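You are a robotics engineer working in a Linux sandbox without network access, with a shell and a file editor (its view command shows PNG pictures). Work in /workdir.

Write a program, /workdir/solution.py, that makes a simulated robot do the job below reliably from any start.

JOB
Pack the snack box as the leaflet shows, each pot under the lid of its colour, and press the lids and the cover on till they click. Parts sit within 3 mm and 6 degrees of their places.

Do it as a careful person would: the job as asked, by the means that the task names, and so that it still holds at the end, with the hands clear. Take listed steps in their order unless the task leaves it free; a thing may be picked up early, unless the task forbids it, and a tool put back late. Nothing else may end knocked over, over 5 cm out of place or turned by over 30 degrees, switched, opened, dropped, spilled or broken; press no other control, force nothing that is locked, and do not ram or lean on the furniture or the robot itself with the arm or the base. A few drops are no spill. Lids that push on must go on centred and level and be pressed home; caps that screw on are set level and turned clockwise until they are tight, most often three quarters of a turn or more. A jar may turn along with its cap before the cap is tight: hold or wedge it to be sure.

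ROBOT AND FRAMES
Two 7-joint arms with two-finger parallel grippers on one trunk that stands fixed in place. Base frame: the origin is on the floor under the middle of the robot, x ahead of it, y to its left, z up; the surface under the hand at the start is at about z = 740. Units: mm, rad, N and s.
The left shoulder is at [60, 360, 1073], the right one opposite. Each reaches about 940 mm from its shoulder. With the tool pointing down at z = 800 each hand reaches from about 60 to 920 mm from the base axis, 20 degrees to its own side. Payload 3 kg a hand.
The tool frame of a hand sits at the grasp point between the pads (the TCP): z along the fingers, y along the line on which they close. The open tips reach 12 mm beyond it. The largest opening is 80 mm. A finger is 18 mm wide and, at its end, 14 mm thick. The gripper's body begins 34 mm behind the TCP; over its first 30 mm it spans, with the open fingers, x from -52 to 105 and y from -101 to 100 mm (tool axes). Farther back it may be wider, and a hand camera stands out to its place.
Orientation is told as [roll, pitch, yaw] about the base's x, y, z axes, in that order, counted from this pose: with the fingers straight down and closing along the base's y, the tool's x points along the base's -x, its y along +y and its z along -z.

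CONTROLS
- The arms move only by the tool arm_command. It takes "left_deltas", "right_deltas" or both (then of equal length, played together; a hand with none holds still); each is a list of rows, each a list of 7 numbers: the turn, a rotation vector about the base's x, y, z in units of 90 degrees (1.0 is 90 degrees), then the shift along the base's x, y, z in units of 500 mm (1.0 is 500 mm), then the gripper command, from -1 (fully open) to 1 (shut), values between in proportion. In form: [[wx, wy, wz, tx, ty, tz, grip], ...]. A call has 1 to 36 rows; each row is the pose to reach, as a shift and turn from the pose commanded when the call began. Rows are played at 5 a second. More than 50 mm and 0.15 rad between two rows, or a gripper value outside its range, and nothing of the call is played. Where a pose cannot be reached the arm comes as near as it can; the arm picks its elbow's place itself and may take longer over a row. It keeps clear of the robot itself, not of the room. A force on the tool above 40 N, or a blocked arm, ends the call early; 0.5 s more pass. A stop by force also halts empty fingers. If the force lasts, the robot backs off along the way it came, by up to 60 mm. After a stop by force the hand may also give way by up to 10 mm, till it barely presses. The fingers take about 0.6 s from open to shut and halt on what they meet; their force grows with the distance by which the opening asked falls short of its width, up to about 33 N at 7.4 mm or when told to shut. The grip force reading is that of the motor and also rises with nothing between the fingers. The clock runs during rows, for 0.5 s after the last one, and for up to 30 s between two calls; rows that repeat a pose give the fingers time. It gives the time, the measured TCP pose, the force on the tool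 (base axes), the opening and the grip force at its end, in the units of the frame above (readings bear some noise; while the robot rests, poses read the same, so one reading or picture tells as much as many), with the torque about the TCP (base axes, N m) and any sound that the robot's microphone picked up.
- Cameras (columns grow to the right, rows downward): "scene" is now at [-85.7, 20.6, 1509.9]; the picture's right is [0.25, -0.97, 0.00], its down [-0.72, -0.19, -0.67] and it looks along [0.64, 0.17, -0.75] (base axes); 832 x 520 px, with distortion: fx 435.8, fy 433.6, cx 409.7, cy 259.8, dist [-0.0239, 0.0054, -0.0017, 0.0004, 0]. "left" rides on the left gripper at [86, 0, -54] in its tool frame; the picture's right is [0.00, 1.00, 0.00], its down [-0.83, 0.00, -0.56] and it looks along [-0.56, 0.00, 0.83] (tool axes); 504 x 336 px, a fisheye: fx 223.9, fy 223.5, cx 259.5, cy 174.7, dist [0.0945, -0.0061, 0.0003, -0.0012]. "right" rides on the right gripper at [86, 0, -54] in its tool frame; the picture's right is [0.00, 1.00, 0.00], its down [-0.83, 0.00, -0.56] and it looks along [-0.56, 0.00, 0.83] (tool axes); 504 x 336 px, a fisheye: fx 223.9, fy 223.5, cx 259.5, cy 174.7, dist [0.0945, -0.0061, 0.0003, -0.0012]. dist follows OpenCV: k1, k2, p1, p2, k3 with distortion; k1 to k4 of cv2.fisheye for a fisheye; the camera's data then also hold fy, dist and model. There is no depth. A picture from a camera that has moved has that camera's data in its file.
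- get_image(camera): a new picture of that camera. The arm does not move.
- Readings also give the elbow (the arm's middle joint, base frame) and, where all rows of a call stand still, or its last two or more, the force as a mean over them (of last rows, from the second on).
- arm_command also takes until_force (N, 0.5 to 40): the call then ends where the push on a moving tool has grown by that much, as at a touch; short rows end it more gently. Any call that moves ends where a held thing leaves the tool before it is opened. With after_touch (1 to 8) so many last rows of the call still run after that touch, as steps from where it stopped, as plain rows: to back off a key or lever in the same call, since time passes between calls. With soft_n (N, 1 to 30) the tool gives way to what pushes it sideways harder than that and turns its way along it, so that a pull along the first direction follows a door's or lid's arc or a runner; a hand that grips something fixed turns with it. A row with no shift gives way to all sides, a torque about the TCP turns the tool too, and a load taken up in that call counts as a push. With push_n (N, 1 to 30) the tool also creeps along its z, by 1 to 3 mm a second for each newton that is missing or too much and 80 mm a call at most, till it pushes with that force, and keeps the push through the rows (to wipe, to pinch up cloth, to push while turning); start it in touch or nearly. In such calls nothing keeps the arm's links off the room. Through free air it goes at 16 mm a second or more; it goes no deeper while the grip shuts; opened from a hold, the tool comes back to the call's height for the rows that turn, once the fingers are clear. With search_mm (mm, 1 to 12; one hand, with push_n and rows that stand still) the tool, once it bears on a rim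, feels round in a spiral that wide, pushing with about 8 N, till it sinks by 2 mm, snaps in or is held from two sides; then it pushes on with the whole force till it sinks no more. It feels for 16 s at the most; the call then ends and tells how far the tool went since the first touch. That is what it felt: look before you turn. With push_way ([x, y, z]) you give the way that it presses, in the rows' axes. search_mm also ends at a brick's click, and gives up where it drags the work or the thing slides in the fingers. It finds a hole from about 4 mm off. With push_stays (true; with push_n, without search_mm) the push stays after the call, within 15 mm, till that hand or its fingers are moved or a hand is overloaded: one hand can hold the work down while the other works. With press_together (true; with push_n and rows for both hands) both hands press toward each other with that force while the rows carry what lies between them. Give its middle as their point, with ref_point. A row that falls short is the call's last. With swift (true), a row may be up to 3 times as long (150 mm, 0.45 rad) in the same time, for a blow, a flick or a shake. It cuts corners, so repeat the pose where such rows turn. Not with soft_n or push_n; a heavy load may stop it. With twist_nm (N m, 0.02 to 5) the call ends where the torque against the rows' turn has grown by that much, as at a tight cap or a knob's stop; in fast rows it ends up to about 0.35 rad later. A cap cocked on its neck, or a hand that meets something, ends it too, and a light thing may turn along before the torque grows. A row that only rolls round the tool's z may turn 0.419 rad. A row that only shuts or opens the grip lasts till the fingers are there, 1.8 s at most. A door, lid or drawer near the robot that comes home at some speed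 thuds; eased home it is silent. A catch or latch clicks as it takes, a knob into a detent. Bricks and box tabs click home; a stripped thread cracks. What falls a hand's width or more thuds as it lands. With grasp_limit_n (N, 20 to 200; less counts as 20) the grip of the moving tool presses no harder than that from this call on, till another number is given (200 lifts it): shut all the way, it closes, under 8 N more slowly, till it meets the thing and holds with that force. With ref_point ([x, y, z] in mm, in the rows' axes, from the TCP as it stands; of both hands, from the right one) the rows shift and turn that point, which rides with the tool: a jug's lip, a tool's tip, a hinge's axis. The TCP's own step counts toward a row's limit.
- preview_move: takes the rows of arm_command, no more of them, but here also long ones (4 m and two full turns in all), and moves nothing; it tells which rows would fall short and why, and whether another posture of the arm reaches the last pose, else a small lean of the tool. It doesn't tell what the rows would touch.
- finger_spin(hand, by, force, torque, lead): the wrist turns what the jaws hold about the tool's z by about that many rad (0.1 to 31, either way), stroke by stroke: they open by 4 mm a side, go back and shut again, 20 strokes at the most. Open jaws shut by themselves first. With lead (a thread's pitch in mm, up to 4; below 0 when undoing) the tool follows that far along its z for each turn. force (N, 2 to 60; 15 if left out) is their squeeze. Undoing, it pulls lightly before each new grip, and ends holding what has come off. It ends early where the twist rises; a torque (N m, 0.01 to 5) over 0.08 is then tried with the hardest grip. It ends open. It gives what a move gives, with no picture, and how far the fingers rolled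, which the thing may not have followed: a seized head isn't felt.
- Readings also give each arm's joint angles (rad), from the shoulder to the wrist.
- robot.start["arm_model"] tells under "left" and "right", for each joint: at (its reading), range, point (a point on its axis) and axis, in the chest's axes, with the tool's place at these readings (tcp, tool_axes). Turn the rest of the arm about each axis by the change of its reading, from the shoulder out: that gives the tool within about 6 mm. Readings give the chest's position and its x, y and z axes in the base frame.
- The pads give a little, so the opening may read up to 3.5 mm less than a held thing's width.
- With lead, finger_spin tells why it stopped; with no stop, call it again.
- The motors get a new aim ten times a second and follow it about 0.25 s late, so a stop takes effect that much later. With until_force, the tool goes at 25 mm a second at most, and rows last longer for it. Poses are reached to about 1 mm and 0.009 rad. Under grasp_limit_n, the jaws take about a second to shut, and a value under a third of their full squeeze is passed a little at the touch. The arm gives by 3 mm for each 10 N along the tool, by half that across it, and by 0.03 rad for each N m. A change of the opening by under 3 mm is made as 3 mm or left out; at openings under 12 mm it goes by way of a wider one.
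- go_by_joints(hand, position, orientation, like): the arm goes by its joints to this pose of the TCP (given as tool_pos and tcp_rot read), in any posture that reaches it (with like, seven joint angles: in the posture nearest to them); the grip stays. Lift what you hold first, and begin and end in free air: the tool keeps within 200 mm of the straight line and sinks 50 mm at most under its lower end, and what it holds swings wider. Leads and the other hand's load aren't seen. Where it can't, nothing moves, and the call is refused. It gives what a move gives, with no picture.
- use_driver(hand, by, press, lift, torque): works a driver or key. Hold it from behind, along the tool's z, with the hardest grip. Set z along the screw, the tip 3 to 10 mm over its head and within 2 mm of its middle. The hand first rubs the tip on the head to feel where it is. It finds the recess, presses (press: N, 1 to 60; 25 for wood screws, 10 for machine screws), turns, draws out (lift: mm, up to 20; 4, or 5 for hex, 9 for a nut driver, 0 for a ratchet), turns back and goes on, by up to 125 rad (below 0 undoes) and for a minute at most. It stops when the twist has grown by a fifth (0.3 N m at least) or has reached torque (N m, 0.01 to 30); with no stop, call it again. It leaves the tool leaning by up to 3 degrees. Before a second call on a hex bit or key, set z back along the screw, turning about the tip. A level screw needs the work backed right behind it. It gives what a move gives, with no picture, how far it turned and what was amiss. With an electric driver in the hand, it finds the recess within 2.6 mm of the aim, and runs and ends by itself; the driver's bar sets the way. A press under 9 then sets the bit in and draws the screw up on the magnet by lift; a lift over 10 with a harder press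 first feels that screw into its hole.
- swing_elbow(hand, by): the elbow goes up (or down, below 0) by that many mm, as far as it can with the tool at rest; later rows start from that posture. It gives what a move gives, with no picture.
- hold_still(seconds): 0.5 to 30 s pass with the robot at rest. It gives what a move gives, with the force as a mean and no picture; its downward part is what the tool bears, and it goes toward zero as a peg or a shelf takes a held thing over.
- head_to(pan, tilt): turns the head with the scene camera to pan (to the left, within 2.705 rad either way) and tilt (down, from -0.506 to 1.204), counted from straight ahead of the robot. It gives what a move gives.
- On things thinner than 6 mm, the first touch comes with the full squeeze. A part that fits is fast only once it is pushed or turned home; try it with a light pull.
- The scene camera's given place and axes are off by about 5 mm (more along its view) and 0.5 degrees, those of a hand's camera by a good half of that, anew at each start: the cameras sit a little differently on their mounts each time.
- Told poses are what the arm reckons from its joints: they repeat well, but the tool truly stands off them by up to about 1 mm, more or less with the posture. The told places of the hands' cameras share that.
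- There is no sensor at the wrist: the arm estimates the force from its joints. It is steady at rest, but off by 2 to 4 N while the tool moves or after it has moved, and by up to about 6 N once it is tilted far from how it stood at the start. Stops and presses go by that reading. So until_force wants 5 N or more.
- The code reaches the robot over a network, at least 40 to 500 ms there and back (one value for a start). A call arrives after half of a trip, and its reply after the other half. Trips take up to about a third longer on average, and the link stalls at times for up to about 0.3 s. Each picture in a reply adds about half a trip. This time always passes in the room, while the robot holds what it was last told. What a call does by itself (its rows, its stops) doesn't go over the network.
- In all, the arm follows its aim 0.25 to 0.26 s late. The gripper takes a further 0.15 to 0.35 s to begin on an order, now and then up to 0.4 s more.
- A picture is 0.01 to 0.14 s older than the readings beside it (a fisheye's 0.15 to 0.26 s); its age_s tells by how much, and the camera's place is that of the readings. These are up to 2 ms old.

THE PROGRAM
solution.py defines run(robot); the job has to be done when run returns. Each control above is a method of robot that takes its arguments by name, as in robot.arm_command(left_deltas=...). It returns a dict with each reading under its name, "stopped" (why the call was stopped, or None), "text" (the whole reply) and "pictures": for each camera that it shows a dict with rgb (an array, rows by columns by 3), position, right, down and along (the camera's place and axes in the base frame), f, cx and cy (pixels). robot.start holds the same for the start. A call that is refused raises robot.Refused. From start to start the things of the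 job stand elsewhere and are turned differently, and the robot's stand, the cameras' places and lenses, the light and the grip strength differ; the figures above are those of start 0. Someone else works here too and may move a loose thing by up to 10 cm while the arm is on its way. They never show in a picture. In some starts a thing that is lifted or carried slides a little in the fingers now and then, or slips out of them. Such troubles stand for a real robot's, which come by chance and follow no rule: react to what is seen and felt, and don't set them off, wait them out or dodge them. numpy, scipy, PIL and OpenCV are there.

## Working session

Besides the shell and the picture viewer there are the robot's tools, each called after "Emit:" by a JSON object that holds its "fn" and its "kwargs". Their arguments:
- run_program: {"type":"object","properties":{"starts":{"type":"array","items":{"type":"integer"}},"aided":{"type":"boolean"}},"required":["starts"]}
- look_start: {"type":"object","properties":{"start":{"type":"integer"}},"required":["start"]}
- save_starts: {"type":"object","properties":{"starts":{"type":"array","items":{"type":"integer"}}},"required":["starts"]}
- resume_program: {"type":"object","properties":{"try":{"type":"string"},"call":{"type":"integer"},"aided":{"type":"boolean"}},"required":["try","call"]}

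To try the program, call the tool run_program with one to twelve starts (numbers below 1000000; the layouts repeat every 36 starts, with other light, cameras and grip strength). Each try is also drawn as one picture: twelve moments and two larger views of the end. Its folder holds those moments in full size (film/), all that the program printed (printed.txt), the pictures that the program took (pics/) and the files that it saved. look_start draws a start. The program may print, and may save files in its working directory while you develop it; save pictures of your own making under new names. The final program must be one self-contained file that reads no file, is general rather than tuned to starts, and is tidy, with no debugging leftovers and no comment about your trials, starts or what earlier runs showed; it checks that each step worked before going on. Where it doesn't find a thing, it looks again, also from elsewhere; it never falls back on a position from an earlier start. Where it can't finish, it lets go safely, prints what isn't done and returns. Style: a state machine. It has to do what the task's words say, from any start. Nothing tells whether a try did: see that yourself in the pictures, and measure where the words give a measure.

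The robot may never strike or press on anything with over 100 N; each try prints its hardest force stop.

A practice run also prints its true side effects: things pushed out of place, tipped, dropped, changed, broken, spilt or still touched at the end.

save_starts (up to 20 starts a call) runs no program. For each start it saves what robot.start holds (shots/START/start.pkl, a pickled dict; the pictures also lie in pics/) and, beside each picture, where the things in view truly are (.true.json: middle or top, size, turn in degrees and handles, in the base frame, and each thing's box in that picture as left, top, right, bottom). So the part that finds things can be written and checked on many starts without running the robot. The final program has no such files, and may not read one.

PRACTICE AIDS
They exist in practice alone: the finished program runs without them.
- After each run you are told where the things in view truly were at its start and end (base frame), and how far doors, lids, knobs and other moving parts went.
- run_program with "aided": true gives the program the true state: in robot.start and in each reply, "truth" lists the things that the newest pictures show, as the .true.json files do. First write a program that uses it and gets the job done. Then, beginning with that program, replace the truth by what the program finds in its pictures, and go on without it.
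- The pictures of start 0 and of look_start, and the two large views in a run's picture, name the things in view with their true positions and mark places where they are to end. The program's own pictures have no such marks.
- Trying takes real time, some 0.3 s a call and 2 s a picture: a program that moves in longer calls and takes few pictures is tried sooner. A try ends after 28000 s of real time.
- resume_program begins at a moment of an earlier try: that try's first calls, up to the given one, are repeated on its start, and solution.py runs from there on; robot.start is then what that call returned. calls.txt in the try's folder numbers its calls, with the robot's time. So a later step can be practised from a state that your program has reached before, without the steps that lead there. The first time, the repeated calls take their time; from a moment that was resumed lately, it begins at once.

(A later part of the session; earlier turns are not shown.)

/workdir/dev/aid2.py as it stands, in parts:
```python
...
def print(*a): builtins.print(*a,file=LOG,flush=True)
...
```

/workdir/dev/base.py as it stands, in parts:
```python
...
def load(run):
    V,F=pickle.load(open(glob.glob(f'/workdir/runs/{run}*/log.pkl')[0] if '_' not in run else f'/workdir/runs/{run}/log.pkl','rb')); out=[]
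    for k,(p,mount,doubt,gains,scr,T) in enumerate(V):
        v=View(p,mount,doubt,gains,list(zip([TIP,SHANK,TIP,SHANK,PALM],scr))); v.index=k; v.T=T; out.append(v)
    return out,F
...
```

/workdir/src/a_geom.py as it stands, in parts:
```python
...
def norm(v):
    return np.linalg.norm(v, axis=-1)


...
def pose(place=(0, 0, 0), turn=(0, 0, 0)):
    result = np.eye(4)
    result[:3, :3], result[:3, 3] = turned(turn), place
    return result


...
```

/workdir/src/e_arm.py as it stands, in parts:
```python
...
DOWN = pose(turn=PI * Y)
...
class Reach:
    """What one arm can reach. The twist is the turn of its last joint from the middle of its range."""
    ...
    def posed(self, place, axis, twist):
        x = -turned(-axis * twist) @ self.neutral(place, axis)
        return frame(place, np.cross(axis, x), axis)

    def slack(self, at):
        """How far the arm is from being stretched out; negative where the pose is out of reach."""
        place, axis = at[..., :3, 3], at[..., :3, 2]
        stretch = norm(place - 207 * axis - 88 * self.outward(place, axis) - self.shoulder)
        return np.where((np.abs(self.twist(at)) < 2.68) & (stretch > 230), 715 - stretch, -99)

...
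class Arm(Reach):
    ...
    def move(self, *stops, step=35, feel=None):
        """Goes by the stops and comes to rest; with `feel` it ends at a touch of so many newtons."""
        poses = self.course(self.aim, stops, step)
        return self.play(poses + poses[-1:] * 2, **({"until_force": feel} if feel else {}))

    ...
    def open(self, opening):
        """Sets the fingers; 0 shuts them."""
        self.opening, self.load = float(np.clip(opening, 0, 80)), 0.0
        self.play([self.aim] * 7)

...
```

```bash
cd /workdir && cat src/a_geom.py; cat dev/base.py dev/wrap.py dev/sum.py
```

```text
"""Packs the snack box as its leaflet shows.

Every part is a set of convex solids. Its pose comes from fitting the outline of those solids
to the pictures. A state machine takes the parts in the leaflet's order: find, grasp, carry,
set in, press, check. Units are mm, rad and N; poses are 4 x 4 matrices in the base frame.
"""
import copy
import itertools
from dataclasses import dataclass
from enum import Enum

import cv2
import numpy as np
from scipy.spatial import ConvexHull
from scipy.spatial.transform import Rotation

PI = np.pi
X, Y, Z = np.eye(3)
TABLE = 740.0


# ---------------------------------------------------------------- geometry

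def norm(v):
    return np.linalg.norm(v, axis=-1)


def dot(a, b):
    return (a * b).sum(-1)


def unit(v):
    return v / np.maximum(norm(v), 1e-12)[..., None]


def wrap(angle):
    return (angle + PI) % (2 * PI) - PI


def turned(vector):
    return cv2.Rodrigues(np.array(vector, float))[0]


def turn_of(matrix):
    return Rotation.from_matrix(matrix[:3, :3]).as_rotvec()


def pose(place=(0, 0, 0), turn=(0, 0, 0)):
    result = np.eye(4)
    result[:3, :3], result[:3, 3] = turned(turn), place
    return result


def frame(place, y, z):
    result = np.eye(4)
    result[:3] = np.column_stack([np.cross(y, z), y, z, place])
    return result


def inverse(at):
    result = np.eye(4)
    result[:3, :3], result[:3, 3] = at[:3, :3].T, -at[:3, :3].T @ at[:3, 3]
    return result


def apply(at, points):
    return np.asarray(points, float) @ at[:3, :3].T + at[:3, 3]


def raised(at, height):
    return pose(height * Z) @ at


def nudged(at, shift, turn, pivot):
    """The pose after a turn about the pivot and a shift."""
    return pose(pivot + shift, turn) @ pose(-pivot) @ at


def lean(axis):
    return np.arccos(np.clip(axis[..., 2], -1, 1))


def level(vector):
    return vector * (1, 1, 0)


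def heading(vector):
    return np.arctan2(vector[1], vector[0])


def bearing(angle):
    return np.array([np.cos(angle), np.sin(angle), 0.0])


def grid(xs, ys, step, z=0.0):
    return np.stack(np.meshgrid(np.arange(*xs, step), np.arange(*ys, step), z), -1).reshape(-1, 3)


class Solid:
    """The convex hull of some points."""

    def __init__(self, points):
        self.points = np.asarray(points, float)
        hull = ConvexHull(self.points)
        facet, corner = np.nonzero(hull.neighbors > np.arange(len(hull.simplices))[:, None])
        sides = hull.equations[[facet, hull.neighbors[facet, corner]]]
        ends = hull.simplices[facet[:, None], (corner[:, None] + [1, 2]) % 3]
        bent = dot(sides[0, :, :3], sides[1, :, :3]) < 1 - 1e-7
        self.sides, self.edges = sides[:, bent], ends[bent]
        self.planes = np.unique(hull.equations.round(5), axis=0)
        self.low, self.high = self.points.min(0), self.points.max(0)
        self.middle = self.points.mean(0)
        self.radius = norm(self.points - self.middle).max()

    def gap(self, points):
        """How far each point is outside, at least; negative inside."""
        return (points @ self.planes[:, :3].T + self.planes[:, 3]).max(-1)

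    def outline(self, eye, step):
        """Points of the outline seen from the eye, `step` rad apart, and their outward normals."""
        front = self.sides @ np.append(eye, 1) > 0
        a, b = self.points[self.edges[front[0] != front[1]].T] - eye
        arcs = norm(unit(a) - unit(b))
        marks = np.arange(step / 2, arcs.sum(), step)
        edge = np.searchsorted(arcs.cumsum(), marks)
        share = ((arcs.cumsum()[edge] - marks) / arcs[edge])[:, None]
        points = eye + share * a[edge] + (1 - share) * b[edge]
        normals = unit(np.cross(a[edge], b[edge]))
        return points, normals * np.sign(dot(normals, points - self.middle))[:, None]

    def entry(self, eye, points):
        """Where the ray from the eye (0) through each point (1) enters; inf where it misses."""
        result = np.full(len(points), np.inf)
        near = norm(np.cross(unit(points - eye), self.middle - eye)) < self.radius
        if near.any():
            slope = (points[near] - eye) @ self.planes[:, :3].T + 1e-12
            cross = -(self.planes @ np.append(eye, 1)) / slope
            enter = np.where(slope < 0, cross, 0).max(1)
            leave = np.where(slope > 0, cross, np.inf).min(1)
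            result[near] = np.where(np.maximum(enter, 0) < leave, enter, np.inf)
        return result


def block(xs, ys, zs, radius=0.0):
    """Points of a cuboid with rounded edges."""
    ball = unit(np.array([v for v in itertools.product((0, 0.5, 1), repeat=3) if max(v) == 1]))
    corners = []
    for signs in itertools.product((0, 1), repeat=3):
        way = 2 * np.array(signs) - 1
        corner = np.array([span[s] for span, s in zip((xs, ys, zs), signs)]) - way * radius
        corners.append(corner + way * radius * ball if radius else [corner])
    return np.vstack(corners)


def lathe(*profile, half=(0, 0), at=(0, 0)):
    """Points of rings (radius, z), drawn apart into rounded oblongs by `half`."""
    ways = np.array([bearing(a)[:2] for a in (np.arange(40) + 0.5) * PI / 20])
    return np.vstack([np.column_stack([r * ways + np.sign(ways) * half + at, np.full(40, z)])
                      for r, z in profile])


def solid_gap(points, solids, least=30.0):
    """The least distance, up to `least`, from the points to the (solid, pose) pairs."""
    for solid, at in solids:
        local = apply(inverse(at), points)
        reach = max(least, 0)
        local = local[((local > solid.low - reach) & (local < solid.high + reach)).all(1)]
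        if len(local):
            least = min(least, solid.gap(local).min())
    return least
import sys,pickle,glob,json,time,os
for _f in sorted(glob.glob('/workdir/src/*.py')): exec(compile(open(_f).read(),_f,'exec'))
NAMES={'teal snack box':'box','green toddler spoon':'spoon','orange toddler fork':'fork','snack box cover':'cover','small drainer':'drainer'}
def short(n): return NAMES.get(n,n.replace('snack ','').replace('pot lid','lid'))
def tpose(t):
    a=np.radians(t['yaw'])+(PI/2 if short(t['name']) in('spoon','fork','ice pack') else 0)
    return pose(t['centre'][:2]+[t['foot_top_z'][0]],a*Z)
def truth(i):
    T={}
    for c in ['scene','left','right']:
        for t in json.load(open(f'/workdir/shots/{i}/pics/000_{c}.true.json'))['things']: T[short(t['name'])]=tpose(t)
    return T
def draw(v,items,others=(),s=2,cam=None,crop=None,peers=()):
    im=cv2.resize(np.clip(v.rgb*1.1,0,255).astype(np.uint8),None,fx=s,fy=s,interpolation=cv2.INTER_CUBIC); cam=v.at if cam is None else cam; U=[]
    for sh,at in items:
        P,N,sc=v.outline(sh,at,[o for o in others if o[1] is not at],list(peers),cam)
        if not len(P): continue
        off,ok=v.edges(P,N,sc,sh.colour,2,cam); uv=(v.project(P,cam)[0]+0.5)*s-0.5; U.append(uv)
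        for u,o,k in zip(uv,off,ok): cv2.circle(im,(int(round(u[0])),int(round(u[1]))),1 if s>1.2 else 0,(0,0,255) if k and abs(o)<1.1 else (255,0,255),-1)
    if crop:
        U=np.vstack(U) if U else np.array([[250*s,170*s]]); c=((U.min(0)+U.max(0))/2).astype(int); im=cv2.copyMakeBorder(im,crop,crop,crop,crop,0)[c[1]+crop//2:c[1]+crop//2+crop,c[0]+crop//2:c[0]+crop//2+crop]
    return im
def mosaic(ims,cols,name='a.png'):
    ims=list(ims); H=max(i.shape[0] for i in ims);W=max(i.shape[1] for i in ims)
    ims=[cv2.copyMakeBorder(i,0,H-i.shape[0],0,W-i.shape[1],0) for i in ims]
    while len(ims)%cols: ims.append(np.zeros_like(ims[0]))
    cv2.imwrite('/workdir/v/'+name,np.vstack([np.hstack(ims[k:k+cols]) for k in range(0,len(ims),cols)])[:,:,::-1])
def load(run):
    V,F=pickle.load(open(glob.glob(f'/workdir/runs/{run}*/log.pkl')[0] if '_' not in run else f'/workdir/runs/{run}/log.pkl','rb')); out=[]
    for k,(p,mount,doubt,gains,scr,T) in enumerate(V):
        v=View(p,mount,doubt,gains,list(zip([TIP,SHANK,TIP,SHANK,PALM],scr))); v.index=k; v.T=T; out.append(v)
    return out,F
_W=[]
def world():
    if not _W: _W.append(World([Reach('left'),Reach('right')]))
    return _W[0]
def setup(f):
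    W=world()
    for t in W.things: t.at=f[7][t.name]
    return W,next(t for t in W.things if t.name==f[0])
def showfit(V,f,k=0,s=2,crop=None):
    W,t=setup(f); return draw(V[f[1][k]],[(t.shape,f[3])],W.solids(t),s,f[5][k],crop,[(so,p.at) for p in Finder(W).peers(t) for so in p.shape.solids])


# ======== dev wrapper
import pickle, time, traceback
DEV = dict(@OPTS@)
_LOG = open('log.txt', 'w'); _T = {}; _VIEWS = []; _FITS = []
_NAMES = {'teal snack box': 'box', 'green toddler spoon': 'spoon', 'orange toddler fork': 'fork', 'snack box cover': 'cover', 'small drainer': 'drainer'}
def _short(n): return _NAMES.get(n, n.replace('snack ', '').replace('pot lid', 'lid'))
def _log(*a): print(*a, file=_LOG, flush=True)
def _r(v, k=1): return '[' + ' '.join('%.*f' % (k, x) for x in v) + ']'
def _tpose(t):
    a = np.radians(t['yaw']) + (PI / 2 if _short(t['name']) in ('spoon', 'fork', 'ice pack') else 0)
    return pose(t['centre'][:2] + [t['foot_top_z'][0]], a * Z)
class _Robot:
    def __init__(s, r):
        s.r = r; s.start = r.start; s.Refused = r.Refused; s.n = 0; s.t = 0; s.upd(r.start); s.pecks = 0
    def upd(s, L):
        for t in L.get('truth') or []: _T[_short(t['name'])] = t
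        s.t = L.get('t', s.t); return L
    def __getattr__(s, k):
        def f(**kw):
            s.n += 1
            try: L = s.upd(getattr(s.r, k)(**kw))
            except s.r.Refused as e: _log('   REFUSED', k, e); raise
            if k == 'preview_move': _log('    preview', {a: b for a, b in L.items() if 'short' in a})
            if k == 'arm_command':
                h = 'left' if 'left_deltas' in kw else 'right'; rows = kw[h + '_deltas']
                extra = {a: b for a, b in L.items() if not a.startswith(('left', 'right', 'chest', 'head ')) and a not in ('t', 'text', 'truth', 'pictures', 'stopped') and b}
                _log('    #%d' % s.n, h[0], len(rows), 'd', _r(np.array(rows[-1][3:6]) * 500), '->', _r(L[h + '_tool_pos']), 'F', _r(L[h + '_contact_force']), 'w', L[h + '_grip_width'], ('STOP ' + L['stopped'][11:17]+L['stopped'].split(':')[-1][:32]) if L['stopped'] else '', extra or '')
            return L
        return f
def _err(thing, at):
    t = _T.get(thing.name)
    if t is None or at is None: return ''
    tp = _tpose(t); d = apply(at, thing.shape.middle) - t['centre']
    if t['tilt'] < 3: d[2] = at[2, 3] - tp[2, 3]
    y = np.degrees(heading(at[:3, 0]) - heading(tp[:3, 0])); per = 360 if thing.name in ('spoon', 'fork', 'box') else 180
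    return 'err ' + _r(d) + ('' if thing.kind and thing.kind.round else ' yaw %.1f' % ((y + per / 2) % per - per / 2)) + ' tilt %.0f/%d' % (np.degrees(lean(at[:3, 2])), t['tilt'])
def _rel(part):
    if part.name not in _T or 'box' not in _T: return ''
    o = inverse(_tpose(_T['box']) @ part.seat) @ _tpose(_T[part.name])
    return 'true ' + _r(o[:3, 3]) + ' yaw %.0f tilt %d' % (0 if part.kind.round else (np.degrees(heading(o[:3, 0])) + 90) % 180 - 90, _T[part.name]['tilt'])
_fit0 = Finder.fit; _quiet = [0]
def _fit(self, thing, guess, views, doubt=FLAT, *a, **k):
    r = _fit0(self, thing, guess, views, doubt, *a, **k)
    if not _quiet[0]:
        _log('   fit', thing.name, 'v%s' % [getattr(v, 'index', -1) for v in views], 's%.2f n%d' % (r.support, r.count), 'moved', _r((r.at - guess)[:3, 3]), _err(thing, r.at), ('mount ' + _r(r.mount[:3, 3]) + _r(turn_of(r.mount), 4)) if k.get('calibrate') else '')
    _FITS.append((thing.name, [getattr(v, 'index', -1) for v in views], guess, r.at, r.support, r.cameras, _quiet[0], {t.name: t.at for t in self.world.things}))
    return r
Finder.fit = _fit
_low0 = Job.lower
def _lower(self, *a, **k):
    h = _low0(self, *a, **k); _log('  LOW %.1f' % h); return h
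Job.lower = _lower
_loc0 = Finder.locate; _sc0 = Finder.score; _SC = []
def _score(self, *a): _SC.append(_sc0(self, *a)); return _SC[-1]
def _locate(self, thing, *a, **k):
    _quiet[0] += 1; _SC.clear(); t0 = time.time(); r = _loc0(self, thing, *a, **k); _quiet[0] -= 1
    _log('   locate', thing.name, r, 'tumbled' * thing.tumbled, _r(_SC, 2), _err(thing, thing.at), '%.0fs' % (time.time() - t0)); return r
Finder.locate = _locate; Finder.score = _score
_v0 = View.__init__
def _vinit(self, picture, mount, doubt, gains=None, screens=()):
    _v0(self, picture, mount, doubt, gains, screens); self.index = len(_VIEWS)
    _VIEWS.append((picture, mount, doubt, self.gains, [at for _, at in screens], dict(_T)))
View.__init__ = _vinit
def _state(name):
    f = getattr(Job, name)
    def g(self):
        _log('%s %s %s #%d t%.0f' % (name.upper(), self.part and self.part.name, self.arm.side, self.robot.n, self.robot.t))
        hook = globals().get('_before_' + name)
        if hook: hook(self)
        r = f(self); p = self.part
        if name == 'plan': k = self.pick; t = p.at @ k.grasp.tool; _log('  pick', k.aim.name, k.arm.side, 'c%.0f lean%.0f slack%.0f open%.0f' % (k.cost, np.degrees(lean(-t[:3, 2])), k.arm.slack(t), k.opening), _r(k.grasp.held[:3, 3]))
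        if name == 'check' and p.at is not None: _log('  RESULT', p.name, p.packed, 'misfit %.2f' % self.world.misfit(p), 'seen', _r((inverse(self.world.box.at @ p.seat) @ p.at)[:3, 3]), _rel(p))
        if name == 'inspect':
            for p in self.world.parts[:-1]: _log('  INSPECT', p.name, p.packed, 'misfit %.2f' % self.world.misfit(p), _rel(p))
        return r
    setattr(Job, name, g)
for _s in State: _state(_s.name.lower())
@HOOKS@
def run(robot):
    t0 = time.time(); job = Job(_Robot(robot))
    try: job.run()
    except SystemExit: pass
    except Exception: _log(traceback.format_exc()); print(traceback.format_exc()[-600:])
    _log('real %.0f cpu %.0f' % (time.time() - t0, time.process_time()))
    pickle.dump((_VIEWS, _FITS), open('log.pkl', 'wb'))
import sys,glob,re
for d in sorted(sum((glob.glob(f'/workdir/runs/{a}*') for a in sys.argv[1:]),[])):
    out=[];cur=None
    for l in open(d+'/log.txt'):
        w=l.split()
        if l[0]!=' ' and w and w[0].isupper() and '#' in l:
            name=''.join(x[0] for x in w[1:-3]) if len(w)>5 else w[1][:3]
            if name!=cur: out.append('\n  '+name+':'); cur=name
            if w[0] not in('NEXT','APPROACH','PLAN','CARRY'): out.append(w[0][:3].lower())
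        elif l.startswith('  pick'): out.append(w[1][:2]+w[2][0]+(w[4] if w[4]!='lean0' else ''))
        elif l.startswith('  LOW'): out.append('%.0f'%float(w[1]))
        elif l.startswith('  RESULT'): out.append(('' if 'True' in l else 'BAD ')+l[l.index('seen')+5:].strip().replace(' true ','').replace(' yaw 0','').replace(' tilt 0',''))
        elif l.startswith('  INSPECT'):
            if 'False' in l: out.append(l.strip())
        elif l.startswith('    #'):
            if 'snap' in l: out.append('snap@'+re.search(r'F \[\S+ \S+ (\S+)\]',l).group(1))
            if 'STOP' in l and 'changed b' not in l: out.append('STOP'+w[0]+'('+l.split('STOP')[1][8:32].strip()+')')
            for k in ('thud','fall short','crack'):
                if k in l: out.append(k.upper()+w[0])
        elif l.startswith('   locate') and (cur!='wd' or 'False' in l): out.append('loc'+w[-1]+('+' if 'True' in l else '-'))
        elif l.startswith(('   REF','Trace','real')) or 'Error' in l: out.append(l.strip()[:100])
    print(d.split('/')[-1],' '.join(out))
```

```bash
cd /workdir && grep -n "HANDOVER" runs/017_start6/log.txt; n=$(grep -n "HANDOVER" runs/017_start6/log.txt | head -1 | cut -d: -f1); sed -n "$((n-22)),$((n+50))p" runs/017_start6/log.txt | cut -c1-230; tail -5 runs/017_start6/calls.txt | cut -c1-300
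```

```text
568:HANDOVER yellow lid right #363 t764
587:HANDOVER yellow lid left #379 t807
FIND yellow lid right #343 t729
    #344 r 8 d [-5.0 -64.8 81.4] -> [753.6 -289.2 923.1] F [-0.5 0.9 -1.2] w 80.0  
    #346 r 15 d [-59.2 52.5 0.0] -> [694.4 -236.8 923.0] F [-0.1 -0.7 0.3] w 80.0  
    #348 r 15 d [34.7 71.0 0.0] -> [728.8 -165.2 923.1] F [-0.5 0.0 -0.5] w 80.0  
   locate yellow lid True tumbled [0.93 0.95 0.95 0.93 0.95 0.93 0.93 0.95] err [-0.6 0.4 10.2] tilt 180/0 0s
    #350 r 8 d [58.3 -80.7 -76.0] -> [787.1 -246.2 846.9] F [-0.8 1.1 0.6] w 80.0  
    #352 r 16 d [-13.9 -22.1 0.1] -> [772.9 -268.1 847.0] F [0.0 1.1 -0.1] w 80.0  
    #354 r 16 d [19.5 -17.6 0.0] -> [792.7 -285.8 847.5] F [-0.7 1.4 -1.3] w 80.0  
   locate yellow lid True tumbled [0.94 0.94 0.94 0.94 0.94 0.94 0.94 0.94] err [-0.6 0.5 10.1] tilt 180/0 0s
PLAN yellow lid right #355 t750
  pick PASS right c27 lean0 slack54 open78 [-0.0 0.0 -3.8]
APPROACH yellow lid right #355 t750
    #356 r 10 d [0.7 20.4 -33.3] -> [793.2 -265.9 814.4] F [-0.3 0.7 0.6] w 80.0  
   fit yellow lid v[106] s1.00 n149 moved [-0.1 -0.3 -0.0] err [-0.7 0.2 10.1] tilt 180/0 
GRASP yellow lid right #357 t754
    #358 r 3 d [-0.1 -0.2 -10.1] -> [793.6 -265.8 803.9] F [-0.8 0.6 -0.5] w 80.0  
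    #359 r 12 d [-0.1 0.0 -50.0] -> [793.3 -265.9 754.3] F [-0.9 0.9 0.4] w 80.0  
  LOW 0.4
   fit yellow lid v[107] s0.96 n139 moved [-0.1 -0.3 -0.0] err [-0.8 -0.1 10.1] tilt 180/0 
    #361 r 3 d [-0.1 -0.3 -0.1] -> [793.3 -265.9 754.3] F [-0.9 0.9 0.6] w 80.0  
    #362 r 7 d [0.0 0.0 0.0] -> [793.3 -265.9 754.3] F [-0.9 0.9 0.6] w 54.5  
    #363 r 6 d [0.0 0.0 20.0] -> [793.4 -265.8 773.3] F [-1.1 0.7 -1.3] w 54.5  
HANDOVER yellow lid right #363 t764
    preview {}
    preview {}
    #366 r 25 d [-313.3 261.1 186.1] -> [479.8 -5.1 959.5] F [0.0 0.5 -0.2] w 54.5  
    #367 r 19 d [0.1 -4.1 0.2] -> [480.0 -8.7 960.6] F [-1.7 -1.2 -2.4] w 54.5  
    #368 l 20 d [80.0 -470.8 -40.0] -> [480.0 48.5 959.3] F [-2.0 -4.0 -2.8] w 69.2  
   fit yellow lid v[108] s0.94 n124 moved [0.9 -1.9 0.3] err [0.6 -1.6 -0.3] tilt 89/90 
    #370 l 3 d [-0.7 -11.7 1.7] -> [479.5 37.5 961.1] F [-1.3 -4.4 -3.8] w 69.2  
    #371 l 10 d [1.0 -30.0 -0.5] -> [479.9 7.5 961.0] F [-4.2 -2.1 -4.5] w 69.2  
    #372 l 7 d [0.0 0.0 0.0] -> [479.7 7.3 961.1] F [-3.0 -2.8 -5.1] w 54.7  
    #373 r 7 d [0.0 0.0 0.0] -> [479.9 -8.7 960.6] F [-1.0 -1.0 -1.8] w 68.5  
    #374 r 26 d [-80.0 -511.1 39.7] -> [399.8 -520.2 999.9] F [-0.7 1.8 0.0] w 68.5  
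    #375 l 18 d [-0.1 -12.2 -1.0] -> [480.5 -5.3 960.5] F [0.6 -2.2 -0.3] w 54.7  
STAGE yellow lid left #375 t799
    #376 l 15 d [-80.1 -135.0 -181.1] -> [417.8 -109.3 834.8] F [-0.2 -1.3 -0.9] w 54.7  
    #377 l 36 d [-16.4 -28.3 -82.0] -> [416.5 -110.9 829.4] F [0.6 -1.3 -1.5] w 54.7  
   REFUSED arm_command row 1 steps farther than a row can; nothing moved
RECOVER yellow lid left #378 t804
    #379 l 8 d [0.0 0.0 50.0] -> [416.5 -109.9 879.0] F [-0.7 -2.4 -1.4] w 54.7  
HANDOVER yellow lid left #379 t807
FINISH yellow lid left #379 t807
    #380 l 9 d [-16.5 -29.3 -100.3] -> [415.5 -110.0 877.1] F [1.2 -2.0 -0.5] w 54.7  
    #381 l 36 d [0.0 0.0 -89.7] -> [415.7 -110.0 787.2] F [-0.4 -2.0 1.1] w 54.7  
    #382 l 21 d [-0.1 0.0 -47.3] -> [415.7 -109.6 780.4] F [0.9 -2.1 0.1] w 54.7 STOP row 5  the force on the tool changed b {'stopped in row 5 (left hand)': "the force on the tool changed by as much as was asked; the commanded po
  LOW 40.4
    #383 l 7 d [0.0 0.0 0.0] -> [415.7 -109.6 780.4] F [0.9 -2.0 0.1] w 66.7  
    #384 l 7 d [0.0 0.0 40.0] -> [415.7 -109.9 820.2] F [0.7 -2.5 -0.5] w 66.7  
    #385 l 21 d [-15.7 629.7 179.6] -> [399.9 519.9 1000.1] F [-1.8 -3.1 -1.5] w 66.7  
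real 717 cpu 27
380 816.0 s arm_command
381 817.8 s arm_command
382 820.1 s arm_command
383 822.2 s arm_command
384 827.1 s arm_command
```

```bash
cd /workdir && python3 -c "
import pickle
s=pickle.load(open('shots/0/start.pkl','rb'))
import json
print(json.dumps(s['arm_model'],default=str))
print({k:v for k,v in s.items() if k not in('pictures','arm_model','text','truth')})
"; ls dev; cat dev/plan36.py
```

```text
{"left": {"at": [0.03526, -0.08639, 0.05568, 2.34293, 0.00593, 0.88436, 0.08674], "range": [[-2.86234, 2.86234], [-1.72788, 1.72788], [-2.86234, 2.86234], [0.10472, 3.03687], [-2.86234, 2.86234], [-0.57596, 3.12414], [-3.64774, 2.07694]], "point": [[60.0, 360.0, 0.0], [60.0, 360.0, 0.0], [32.7, 361.0, 314.8], [114.6, 353.5, 321.9], [462.6, 322.6, 142.6], [462.6, 322.6, 142.6], [550.4, 315.0, 35.6]], "axis": [[0.0, 0.0, -1.0], [0.0353, 0.9994, 0.0], [0.0862, -0.003, -0.9963], [0.0907, 0.9959, 0.0048], [-0.7709, 0.0671, 0.6334], [0.0869, 0.9962, 0.0002], [-0.0005, -0.0002, 1.0]], "slides": [false, false, false, false, false, false, false], "tcp": [550.4, 315.0, -64.4], "tool_axes": [[-1.0, 0.0004, -0.0005], [0.0004, 1.0, 0.0002], [0.0005, 0.0002, -1.0]]}, "right": {"at": [0.19024, 0.13299, 0.08029, 2.07275, -0.01309, 0.93567, 0.27733], "range": [[-2.86234, 2.86234], [-1.72788, 1.72788], [-2.86234, 2.86234], [0.10472, 3.03687], [-2.86234, 2.86234], [-0.57596, 3.12414], [-3.64774, 2.07694]], "point": [[60.0, -360.0, 0.0], [60.0, -360.0, 0.0], [101.2, -352.1, 313.2], [179.9, -330.2, 302.3], [524.7, -233.0, 141.1], [524.7, -233.0, 141.1], [609.4, -208.9, 34.1]], "axis": [[0.0, 0.0, 1.0], [-0.189, 0.982, 0.0], [0.1303, 0.0251, 0.9912], [-0.2665, 0.9638, 0.0106], [0.7745, 0.2207, -0.5928], [-0.274, 0.9617, 0.0002], [0.0005, 0.0003, -1.0]], "slides": [false, false,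 false, false, false, false, false], "tcp": [609.4, -208.9, -65.9], "tool_axes": [[-1.0, -0.0001, -0.0005], [-0.0001, 1.0, 0.0003], [0.0005, 0.0003, -1.0]]}}
{'stopped': None, 't': 0.0, 'left_tool_pos': [550.2, 314.9, 1008.6], 'left_tcp_rot': [0.0, 0.0, 0.0], 'left_contact_force': [0.0, 0.0, 0.0], 'left_ft_torque': [0.0, 0.0, 0.0], 'left_grip_width': 79.9, 'left_gripper_force': 0.1, 'left_joint angles': [0.035, -0.087, 0.056, 2.342, 0.005, 0.885, 0.087], 'left_elbow': [115.0, 353.0, 1395.1], 'right_tool_pos': [609.3, -208.9, 1007.1], 'right_tcp_rot': [0.0, 0.0, 0.0], 'right_contact_force': [0.0, 0.0, 0.0], 'right_ft_torque': [0.0, 0.0, 0.0], 'right_grip_width': 79.9, 'right_gripper_force': 0.1, 'right_joint angles': [0.19, 0.133, 0.08, 2.073, -0.012, 0.935, 0.278], 'right_elbow': [180.1, -330.1, 1375.1], 'chest position': [-0.2, -0.1, 1072.9], 'chest axes': [[1.0, 0.0, 0.0], [0.0, 1.0, 0.0], [0.0, 0.0, 1.0]], 'head pan, tilt': [0.257, 0.841]}
aid1.py
aid2.py
ba.py
base.py
build.py
cal6.npy
cal6.py
cam.py
col.py
core0.py
ed.py
hooks.py
lay.py
leaf.py
leaflets.pkl
lib0.py
m6.py
mounts.pkl
plan36.py
shapes.json
shapes0.py
showlog.py
slips.py
stats.py
sum.py
t.py
t2.py
t3.py
tile.py
wrap.py
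exec(open('base.py').read())
LF=pickle.load(open('leaflets.pkl','rb')); A=[Reach('left'),Reach('right')]; W=World(A)
def desc(pk,at):
    t=at@pk.grasp.tool; sk=np.degrees(norm(turn_of(inverse(pk.grasp.held)@pk.grasp.tool)))
    return f"{pk.aim.name} {pk.arm.side[0]} c{pk.cost:.0f} ln{np.degrees(lean(-t[:3,2])):.0f} sk{sk:.0f} x{pk.grasp.held[0,3]:.0f} sl{pk.arm.slack(t):.0f} rm{W.room(t,pk.opening,p if pk.aim is Aim.DRAG else None):.0f}"
for i in map(int,sys.argv[1:]) if sys.argv[1:] else range(36):
    T=truth(i); t0=time.time(); msg=[]
    T.setdefault('drainer',pose((T['white divider'][:3,3]+T['yellow divider'][:3,3])/2-4*Z,turn_of(T['white divider'])))
    for t in W.things: t.at=T.get(t.name); t.packed=False
    W.leaflet.at=LF[i]
    for p in W.parts:
        pk=W.pick(p)
        if pk is None: msg.append(p.name+': NONE')
        elif pk.aim is not Aim.PACK or pk.cost>8.5:
            m=p.name+': '+desc(pk,p.at)
            if pk.aim is Aim.STAGE:
                pk.arm.at=p.at@pk.grasp.held; st=W.staging(p,pk.arm,pk.grasp.held); m+=' ->'+('NOSPOT' if st is None else '%.0f'%norm(level(st[:3,3]-p.at[:3,3])))
            msg.append(m)
        p.at=W.seat(p); p.packed=True
    print(i,'%.0fs'%(time.time()-t0),' | '.join(msg),flush=True)
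```

```bash
cd /workdir && cat > solution.py <<'E'
import numpy as np
def run(robot):
    s=robot.start
    print(s['left_joint angles'],s['left_elbow'],s['left_tcp_rot'],s['right_joint angles'],s['right_elbow'])
    r=robot.preview_move(left_deltas=[[0,0,0,-80/500,-135/500,-181/500,1]])
    print(r['text'][:600])
    for like in ([0.035, -0.087, 0.056, 2.342, 0.005, 0.885, 0.087],):
        try:
            r=robot.go_by_joints(hand='left',position=s['left_tool_pos'],orientation=s['left_tcp_rot'],like=like)
            print(r['t']-s['t'],r['left_joint angles'],r['left_elbow'],r['left_tool_pos'],r['left_tcp_rot'],r['left_grip_width'])
        except robot.Refused as e: print(e)
    r=robot.preview_move(left_deltas=[[0,0,0,-80/500,-135/500,-181/500,1]])
    print(r['text'][:600])
E
sed -n 373,378p runs/017_start6/calls.txt
```

```text
373 788.9 s arm_command
374 794.8 s arm_command
375 799.1 s arm_command
376 802.8 s arm_command
377 804.2 s arm_command
378 806.7 s arm_command
```

Emit:
{"fn": "resume_program", "kwargs": {"try": "017_start6", "call": 375}}

```text
start 6: the program ran to its end; ended at 800 s after 3 calls; force stops 0; side effects: sb yellow lid is still touched; picture: runs/018_start6/film.png
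truly, at the start (base frame, mm): teal snack box middle [488.0, 22.0, 757.0], turned -98.0 degrees; white divider middle [654.0, 3.0, 759.0], turned -85.0 degrees; yellow divider middle [697.0, 7.0, 759.0], turned -85.0 degrees; ice pack middle [727.0, 232.0, 763.0], turned 100.0 degrees; green toddler spoon middle [667.0, 330.0, 746.0], turned -23.0 degrees; orange toddler fork middle [657.0, 109.0, 746.0], turned 95.0 degrees; red snack pot middle [535.0, -181.0, 762.0], turned -155.0 degrees; green snack pot middle [356.0, -253.0, 762.0], turned 1.0 degrees; yellow snack pot middle [571.0, -322.0, 762.0], turned -166.0 degrees; purple snack pot middle [661.0, -168.0, 762.0], turned -31.0 degrees; red pot lid middle [680.0, -355.0, 745.0], turned 103.0 degrees; green pot lid middle [789.0, -100.0, 745.0], turned 147.0 degrees; yellow pot lid middle [824.0, -298.0, 745.0], turned -40.0 degrees; purple pot lid middle [437.0, -273.0, 745.0], turned -94.0 degrees; snack box cover middle [480.0, 326.0, 776.0], turned -43.0 degrees; small drainer middle [676.0, 5.0, 746.0], turned -85.0 degrees
truly, at the end (base frame, mm): teal snack box middle [488.0, 21.0, 757.0], turned -98.0 degrees; white divider middle [496.0, 70.0, 759.0], turned -98.0 degrees; yellow divider middle [496.0, 70.0, 759.0], turned -8.0 degrees; ice pack middle [485.0, -9.0, 767.0], turned 82.0 degrees; green toddler spoon middle [477.0, -41.0, 774.0], turned -98.0 degrees; orange toddler fork middle [475.0, -74.0, 774.0], turned -98.0 degrees; red snack pot middle [531.0, 100.0, 766.0], turned -132.0 degrees; green snack pot middle [521.0, 33.0, 766.0], turned 21.0 degrees; yellow snack pot middle [470.0, 108.0, 766.0], turned 168.0 degrees; purple snack pot middle [459.0, 43.0, 766.0], turned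 17.0 degrees; red pot lid middle [531.0, 100.0, 786.0], turned -175.0 degrees; green pot lid middle [521.0, 33.0, 786.0], turned -145.0 degrees; yellow pot lid middle [480.0, -5.0, 953.0], turned -44.0 degrees; purple pot lid middle [437.0, -273.0, 745.0], turned -94.0 degrees; snack box cover middle [480.0, 326.0, 776.0], turned -43.0 degrees; small drainer middle [676.0, 5.0, 746.0], turned -85.0 degrees
[2.862, -0.312, -2.117, 2.152, -0.354, 0.857, 0.246] [212.1, 329.9, 1361.0] [0.0, 0.0, -0.716] [-0.845, -0.466, 0.415, 2.704, 0.234, 0.888, -0.62] [36.0, -281.8, 1388.9]
left hand would fall short: row 1 (row 1: joint 1, 2 at its end (1 is at the shoulder); short by 49.0 mm and 0.0 rad; another posture of the arm reaches the last pose)
it found no way there; nothing moved
left hand would fall short: row 1 (row 1: joint 1, 2 at its end (1 is at the shoulder); short by 49.0 mm and 0.0 rad; another posture of the arm reaches the last pose)
```

```bash
cd /workdir && cat src/a_geom.py src/b_parts.py src/c_view.py src/d_fit.py src/e_arm.py > solution.py && cat >> solution.py <<'E'
def run(robot):
    R=dict(robot.start); R.setdefault('pictures',{})
    class A(Arm):
        def __init__(s,side):
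            Reach.__init__(s,side); s.robot,s.readings=robot,R; s.aim=s.at; s.opening=0; s.load=0; s.clicked=False
    a=A('left'); b=A('right'); b.opening=80
    def show(n,a): print(n,R['t'],R[a.side+'_joint angles'],R[a.side+'_elbow'],R[a.side+'_tool_pos'],R[a.side+'_grip_width'])
    a.move(pose((570,360,1010))@DOWN); show('neutral',a)
    a.move(a.aim); show('again',a)
    try:
        R.update(robot.go_by_joints(hand='left',position=[570,360,1010],orientation=[0,0,0],like=[0,0,0,2.3,0,0.85,0])); show('joints',a)
    except robot.Refused as e: print(e)
    rng=np.random.default_rng(0)
    for arm in (a,b):
        arm.aim=arm.at; J=[]
        for k in range(60):
            while True:
                at=arm.posed(np.array([rng.uniform(330,900),arm.sign*rng.uniform(-200,620),rng.uniform(900,1000)]),-Z,rng.uniform(-2.6,2.6))
                if arm.slack(at)>5: break
            if k%5==4: at=arm.park
            arm.move(at,step=40); J.append(R[arm.side+'_joint angles'])
            if norm((arm.at-at)[:3,3])>3: show('short %s'%at[:3,3].round(),arm)
        J=np.array(J); print(J.min(0),J.max(0)); print(J[4::5,:3].round(1).tolist())
        arm.move(arm.park)
E
```

```text
(no output)
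```

Emit:
{"fn": "resume_program", "kwargs": {"try": "017_start6", "call": 375}}

```text
start 6: the program ran to its end; ended at 1323 s after 140 calls; force stops 0; side effects: none; picture: runs/019_start6/film.png
truly, at the start (base frame, mm): teal snack box middle [488.0, 22.0, 757.0], turned -98.0 degrees; white divider middle [654.0, 3.0, 759.0], turned -85.0 degrees; yellow divider middle [697.0, 7.0, 759.0], turned -85.0 degrees; ice pack middle [727.0, 232.0, 763.0], turned 100.0 degrees; green toddler spoon middle [667.0, 330.0, 746.0], turned -23.0 degrees; orange toddler fork middle [657.0, 109.0, 746.0], turned 95.0 degrees; red snack pot middle [535.0, -181.0, 762.0], turned -155.0 degrees; green snack pot middle [356.0, -253.0, 762.0], turned 1.0 degrees; yellow snack pot middle [571.0, -322.0, 762.0], turned -166.0 degrees; purple snack pot middle [661.0, -168.0, 762.0], turned -31.0 degrees; red pot lid middle [680.0, -355.0, 745.0], turned 103.0 degrees; green pot lid middle [789.0, -100.0, 745.0], turned 147.0 degrees; yellow pot lid middle [824.0, -298.0, 745.0], turned -40.0 degrees; purple pot lid middle [437.0, -273.0, 745.0], turned -94.0 degrees; snack box cover middle [480.0, 326.0, 776.0], turned -43.0 degrees; small drainer middle [676.0, 5.0, 746.0], turned -85.0 degrees
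truly, at the end (base frame, mm): teal snack box middle [488.0, 21.0, 757.0], turned -98.0 degrees; white divider middle [496.0, 70.0, 759.0], turned -98.0 degrees; yellow divider middle [496.0, 70.0, 759.0], turned -8.0 degrees; ice pack middle [485.0, -9.0, 767.0], turned 82.0 degrees; green toddler spoon middle [477.0, -41.0, 774.0], turned -98.0 degrees; orange toddler fork middle [475.0, -74.0, 774.0], turned -98.0 degrees; red snack pot middle [531.0, 100.0, 766.0], turned -132.0 degrees; green snack pot middle [521.0, 33.0, 766.0], turned 21.0 degrees; yellow snack pot middle [470.0, 108.0, 766.0], turned 168.0 degrees; purple snack pot middle [459.0, 43.0, 766.0], turned 17.0 degrees; red pot lid middle [531.0, 100.0, 786.0], turned -175.0 degrees; green pot lid middle [521.0, 33.0, 786.0], turned -145.0 degrees; yellow pot lid middle [695.0, 191.0, 745.0], turned 7.0 degrees; purple pot lid middle [437.0, -273.0, 745.0], turned -94.0 degrees; snack box cover middle [480.0, 326.0, 776.0], turned -43.0 degrees
neutral 802.4 [1.452, -0.281, -1.415, 2.276, -0.347, 0.937, 0.255] [132.0, 444.2, 1380.1] [569.2, 360.3, 1009.5] 54.7
again 803.7 [1.452, -0.281, -1.415, 2.276, -0.346, 0.937, 0.255] [132.0, 444.2, 1380.1] [569.2, 360.1, 1009.5] 54.7
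joints 806.9 [0.143, -0.04, -0.143, 2.286, -0.007, 0.892, 0.007] [130.0, 361.9, 1392.0] [569.6, 359.8, 1009.6] 54.7
short [721. 333. 969.] 846.6 [0.094, 0.41, 0.164, 1.733, -0.082, 1.007, 0.489] [258.0, 328.1, 1330.0] [697.5, 205.3, 986.7] 0.0
[-0.538 -1.047 -2.323  0.864 -1.08   0.642 -3.36 ] [2.695 0.984 0.426 2.965 0.407 1.374 2.058]
[[-0.1, -0.5, -0.4], [-0.4, -0.4, -0.1], [0.1, -0.5, -0.5], [0.1, -0.5, -0.6], [-0.1, -0.5, -0.3], [-0.2, -0.4, -0.3], [0.0, -0.5, -0.5], [0.0, -0.5, -0.5], [0.0, -0.5, -0.5], [0.6, -0.8, -1.0], [0.0, -0.5, -0.5], [-0.5, -0.4, 0.1]]
short [727.  40. 997.] 1213.6 [2.861, -1.34, -1.59, 1.353, -1.34, 1.604, -1.189] [379.2, -366.0, 1143.9] [673.6, 9.6, 967.0] 80.0
short [644.  43. 907.] 1241.4 [2.855, -1.461, -1.587, 1.461, -1.461, 1.564, -1.576] [385.2, -369.9, 1105.9] [643.7, 34.0, 907.2] 80.0
short [399. 137. 953.] 1312.6 [2.857, -1.229, -1.566, 1.951, -1.253, 1.45, 1.674] [369.1, -364.1, 1178.9] [410.8, 112.9, 952.7] 80.0
[-0.841 -1.461 -2.398  0.806 -1.461  0.581 -2.564] [2.861 1.056 0.74  2.826 0.265 1.653 2.075]
[[-0.8, -0.5, 0.4], [-0.2, -0.4, -0.2], [-0.1, -0.5, -0.3], [-0.1, -0.5, -0.3], [0.4, -0.7, -0.9], [0.8, -1.1, -1.2], [0.9, -1.3, -1.2], [0.9, -1.4, -1.2], [0.9, -1.4, -1.2], [0.9, -1.3, -1.2], [0.9, -1.3, -1.2], [1.0, -1.4, -1.2]]
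```

```bash
cd /workdir && cat src/a_geom.py src/b_parts.py src/c_view.py src/d_fit.py src/e_arm.py > solution.py && cat >> solution.py <<'E'
def run(robot):
    R=dict(robot.start); R.setdefault('pictures',{})
    class A(Arm):
        def __init__(s,side):
            Reach.__init__(s,side); s.robot,s.readings=robot,R; s.aim=s.at; s.opening=80; s.load=0; s.clicked=False
    a=A('left'); b=A('right')
    def show(n,a): print(n,R['t'],R[a.side+'_joint angles'],R[a.side+'_elbow'],R[a.side+'_tool_pos'])
    def straighten(a,v=False):
        a.move(pose((570,360*a.sign,1010))@DOWN); v and show('neutral',a)
        R.update(robot.swing_elbow(hand=a.side,by=300)); v and show('swung',a)
        try: R.update(robot.go_by_joints(hand=a.side,position=[570,360*a.sign,1010],orientation=[0,0,0],like=[0,0,0,2.3,0,0.85,0])); v and show('joints',a)
        except robot.Refused as e: print(e)
        a.aim=a.at
    straighten(b,True); b.move(b.park)
    rng=np.random.default_rng(1)
    for arm in (a,b):
        arm.aim=arm.at; J=[]; n=0
        for k in range(100):
            while True:
                at=arm.posed(np.array([rng.uniform(330,900),arm.sign*rng.uniform(-200,620),rng.uniform(880,1000)]),-Z,rng.uniform(-2.6,2.6))
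                if arm.slack(at)>5: break
            if k%5==4: at=arm.park
            if abs(R[arm.side+'_joint angles'][2])>0.9: straighten(arm); n+=1
            arm.move(at,step=40); J.append(R[arm.side+'_joint angles'])
            if norm((arm.at-at)[:3,3])>3: show('short %s'%at[:3,3].round(),arm)
        J=np.array(J); print(n,J.min(0),J.max(0),np.sort(abs(J[:,2]))[-20:].round(1))
        arm.move(arm.park)
E
tail -1 runs/019_start6/calls.txt
```

```text
515 1322.7 s arm_command
```

Emit:
{"fn": "resume_program", "kwargs": {"try": "019_start6", "call": 514}}

```text
start 6: the program ran to its end; ended at 2379 s after 286 calls; force stops 0; side effects: none; picture: runs/020_start6/film.png
truly, at the start (base frame, mm): teal snack box middle [488.0, 22.0, 757.0], turned -98.0 degrees; white divider middle [654.0, 3.0, 759.0], turned -85.0 degrees; yellow divider middle [697.0, 7.0, 759.0], turned -85.0 degrees; ice pack middle [727.0, 232.0, 763.0], turned 100.0 degrees; green toddler spoon middle [667.0, 330.0, 746.0], turned -23.0 degrees; orange toddler fork middle [657.0, 109.0, 746.0], turned 95.0 degrees; red snack pot middle [535.0, -181.0, 762.0], turned -155.0 degrees; green snack pot middle [356.0, -253.0, 762.0], turned 1.0 degrees; yellow snack pot middle [571.0, -322.0, 762.0], turned -166.0 degrees; purple snack pot middle [661.0, -168.0, 762.0], turned -31.0 degrees; red pot lid middle [680.0, -355.0, 745.0], turned 103.0 degrees; green pot lid middle [789.0, -100.0, 745.0], turned 147.0 degrees; yellow pot lid middle [824.0, -298.0, 745.0], turned -40.0 degrees; purple pot lid middle [437.0, -273.0, 745.0], turned -94.0 degrees; snack box cover middle [480.0, 326.0, 776.0], turned -43.0 degrees; small drainer middle [676.0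, 5.0, 746.0], turned -85.0 degrees
truly, at the end (base frame, mm): teal snack box middle [488.0, 21.0, 757.0], turned -98.0 degrees; white divider middle [496.0, 70.0, 759.0], turned -98.0 degrees; yellow divider middle [496.0, 70.0, 759.0], turned -8.0 degrees; ice pack middle [485.0, -9.0, 767.0], turned 82.0 degrees; green toddler spoon middle [477.0, -41.0, 774.0], turned -98.0 degrees; orange toddler fork middle [475.0, -74.0, 774.0], turned -98.0 degrees; red snack pot middle [531.0, 100.0, 766.0], turned -132.0 degrees; green snack pot middle [521.0, 33.0, 766.0], turned 21.0 degrees; yellow snack pot middle [470.0, 108.0, 766.0], turned 168.0 degrees; purple snack pot middle [459.0, 43.0, 766.0], turned 17.0 degrees; red pot lid middle [531.0, 100.0, 786.0], turned -175.0 degrees; green pot lid middle [521.0, 33.0, 786.0], turned -145.0 degrees; yellow pot lid middle [394.0, 611.0, 745.0], turned 151.0 degrees; purple pot lid middle [437.0, -273.0, 745.0], turned -94.0 degrees; snack box cover middle [480.0, 326.0, 776.0], turned -43.0 degrees
neutral 1326.3 [1.707, -1.197, -1.367, 2.176, -1.148, 1.524, 0.766] [178.8, -633.9, 1204.0] [570.8, -359.4, 1010.6]
swung 1328.6 [1.306, -0.127, -1.29, 2.274, -0.155, 0.913, 0.11] [132.0, -398.1, 1389.0] [570.7, -360.2, 1010.1]
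joints 1331.6 [0.192, -0.038, -0.19, 2.285, -0.016, 0.895, 0.009] [129.9, -362.0, 1392.0] [569.7, -360.0, 1009.6]
7 [-1.45  -0.895 -1.082  0.78  -0.84   0.52  -3.355] [1.518 1.103 1.838 2.948 0.866 1.381 1.761] [0.6 0.6 0.6 0.6 0.7 0.7 0.7 0.8 0.8 0.8 0.8 0.8 0.8 0.9 0.9 1.  1.1 1.1
 1.1 1.8]
5 [-0.59  -0.749 -1.258  0.808 -0.754  0.508 -3.498] [1.438 1.044 0.918 2.93  0.942 1.393 1.705] [0.6 0.6 0.6 0.7 0.7 0.7 0.7 0.7 0.8 0.8 0.8 0.8 0.8 0.9 0.9 0.9 0.9 1.
 1.  1.3]
```

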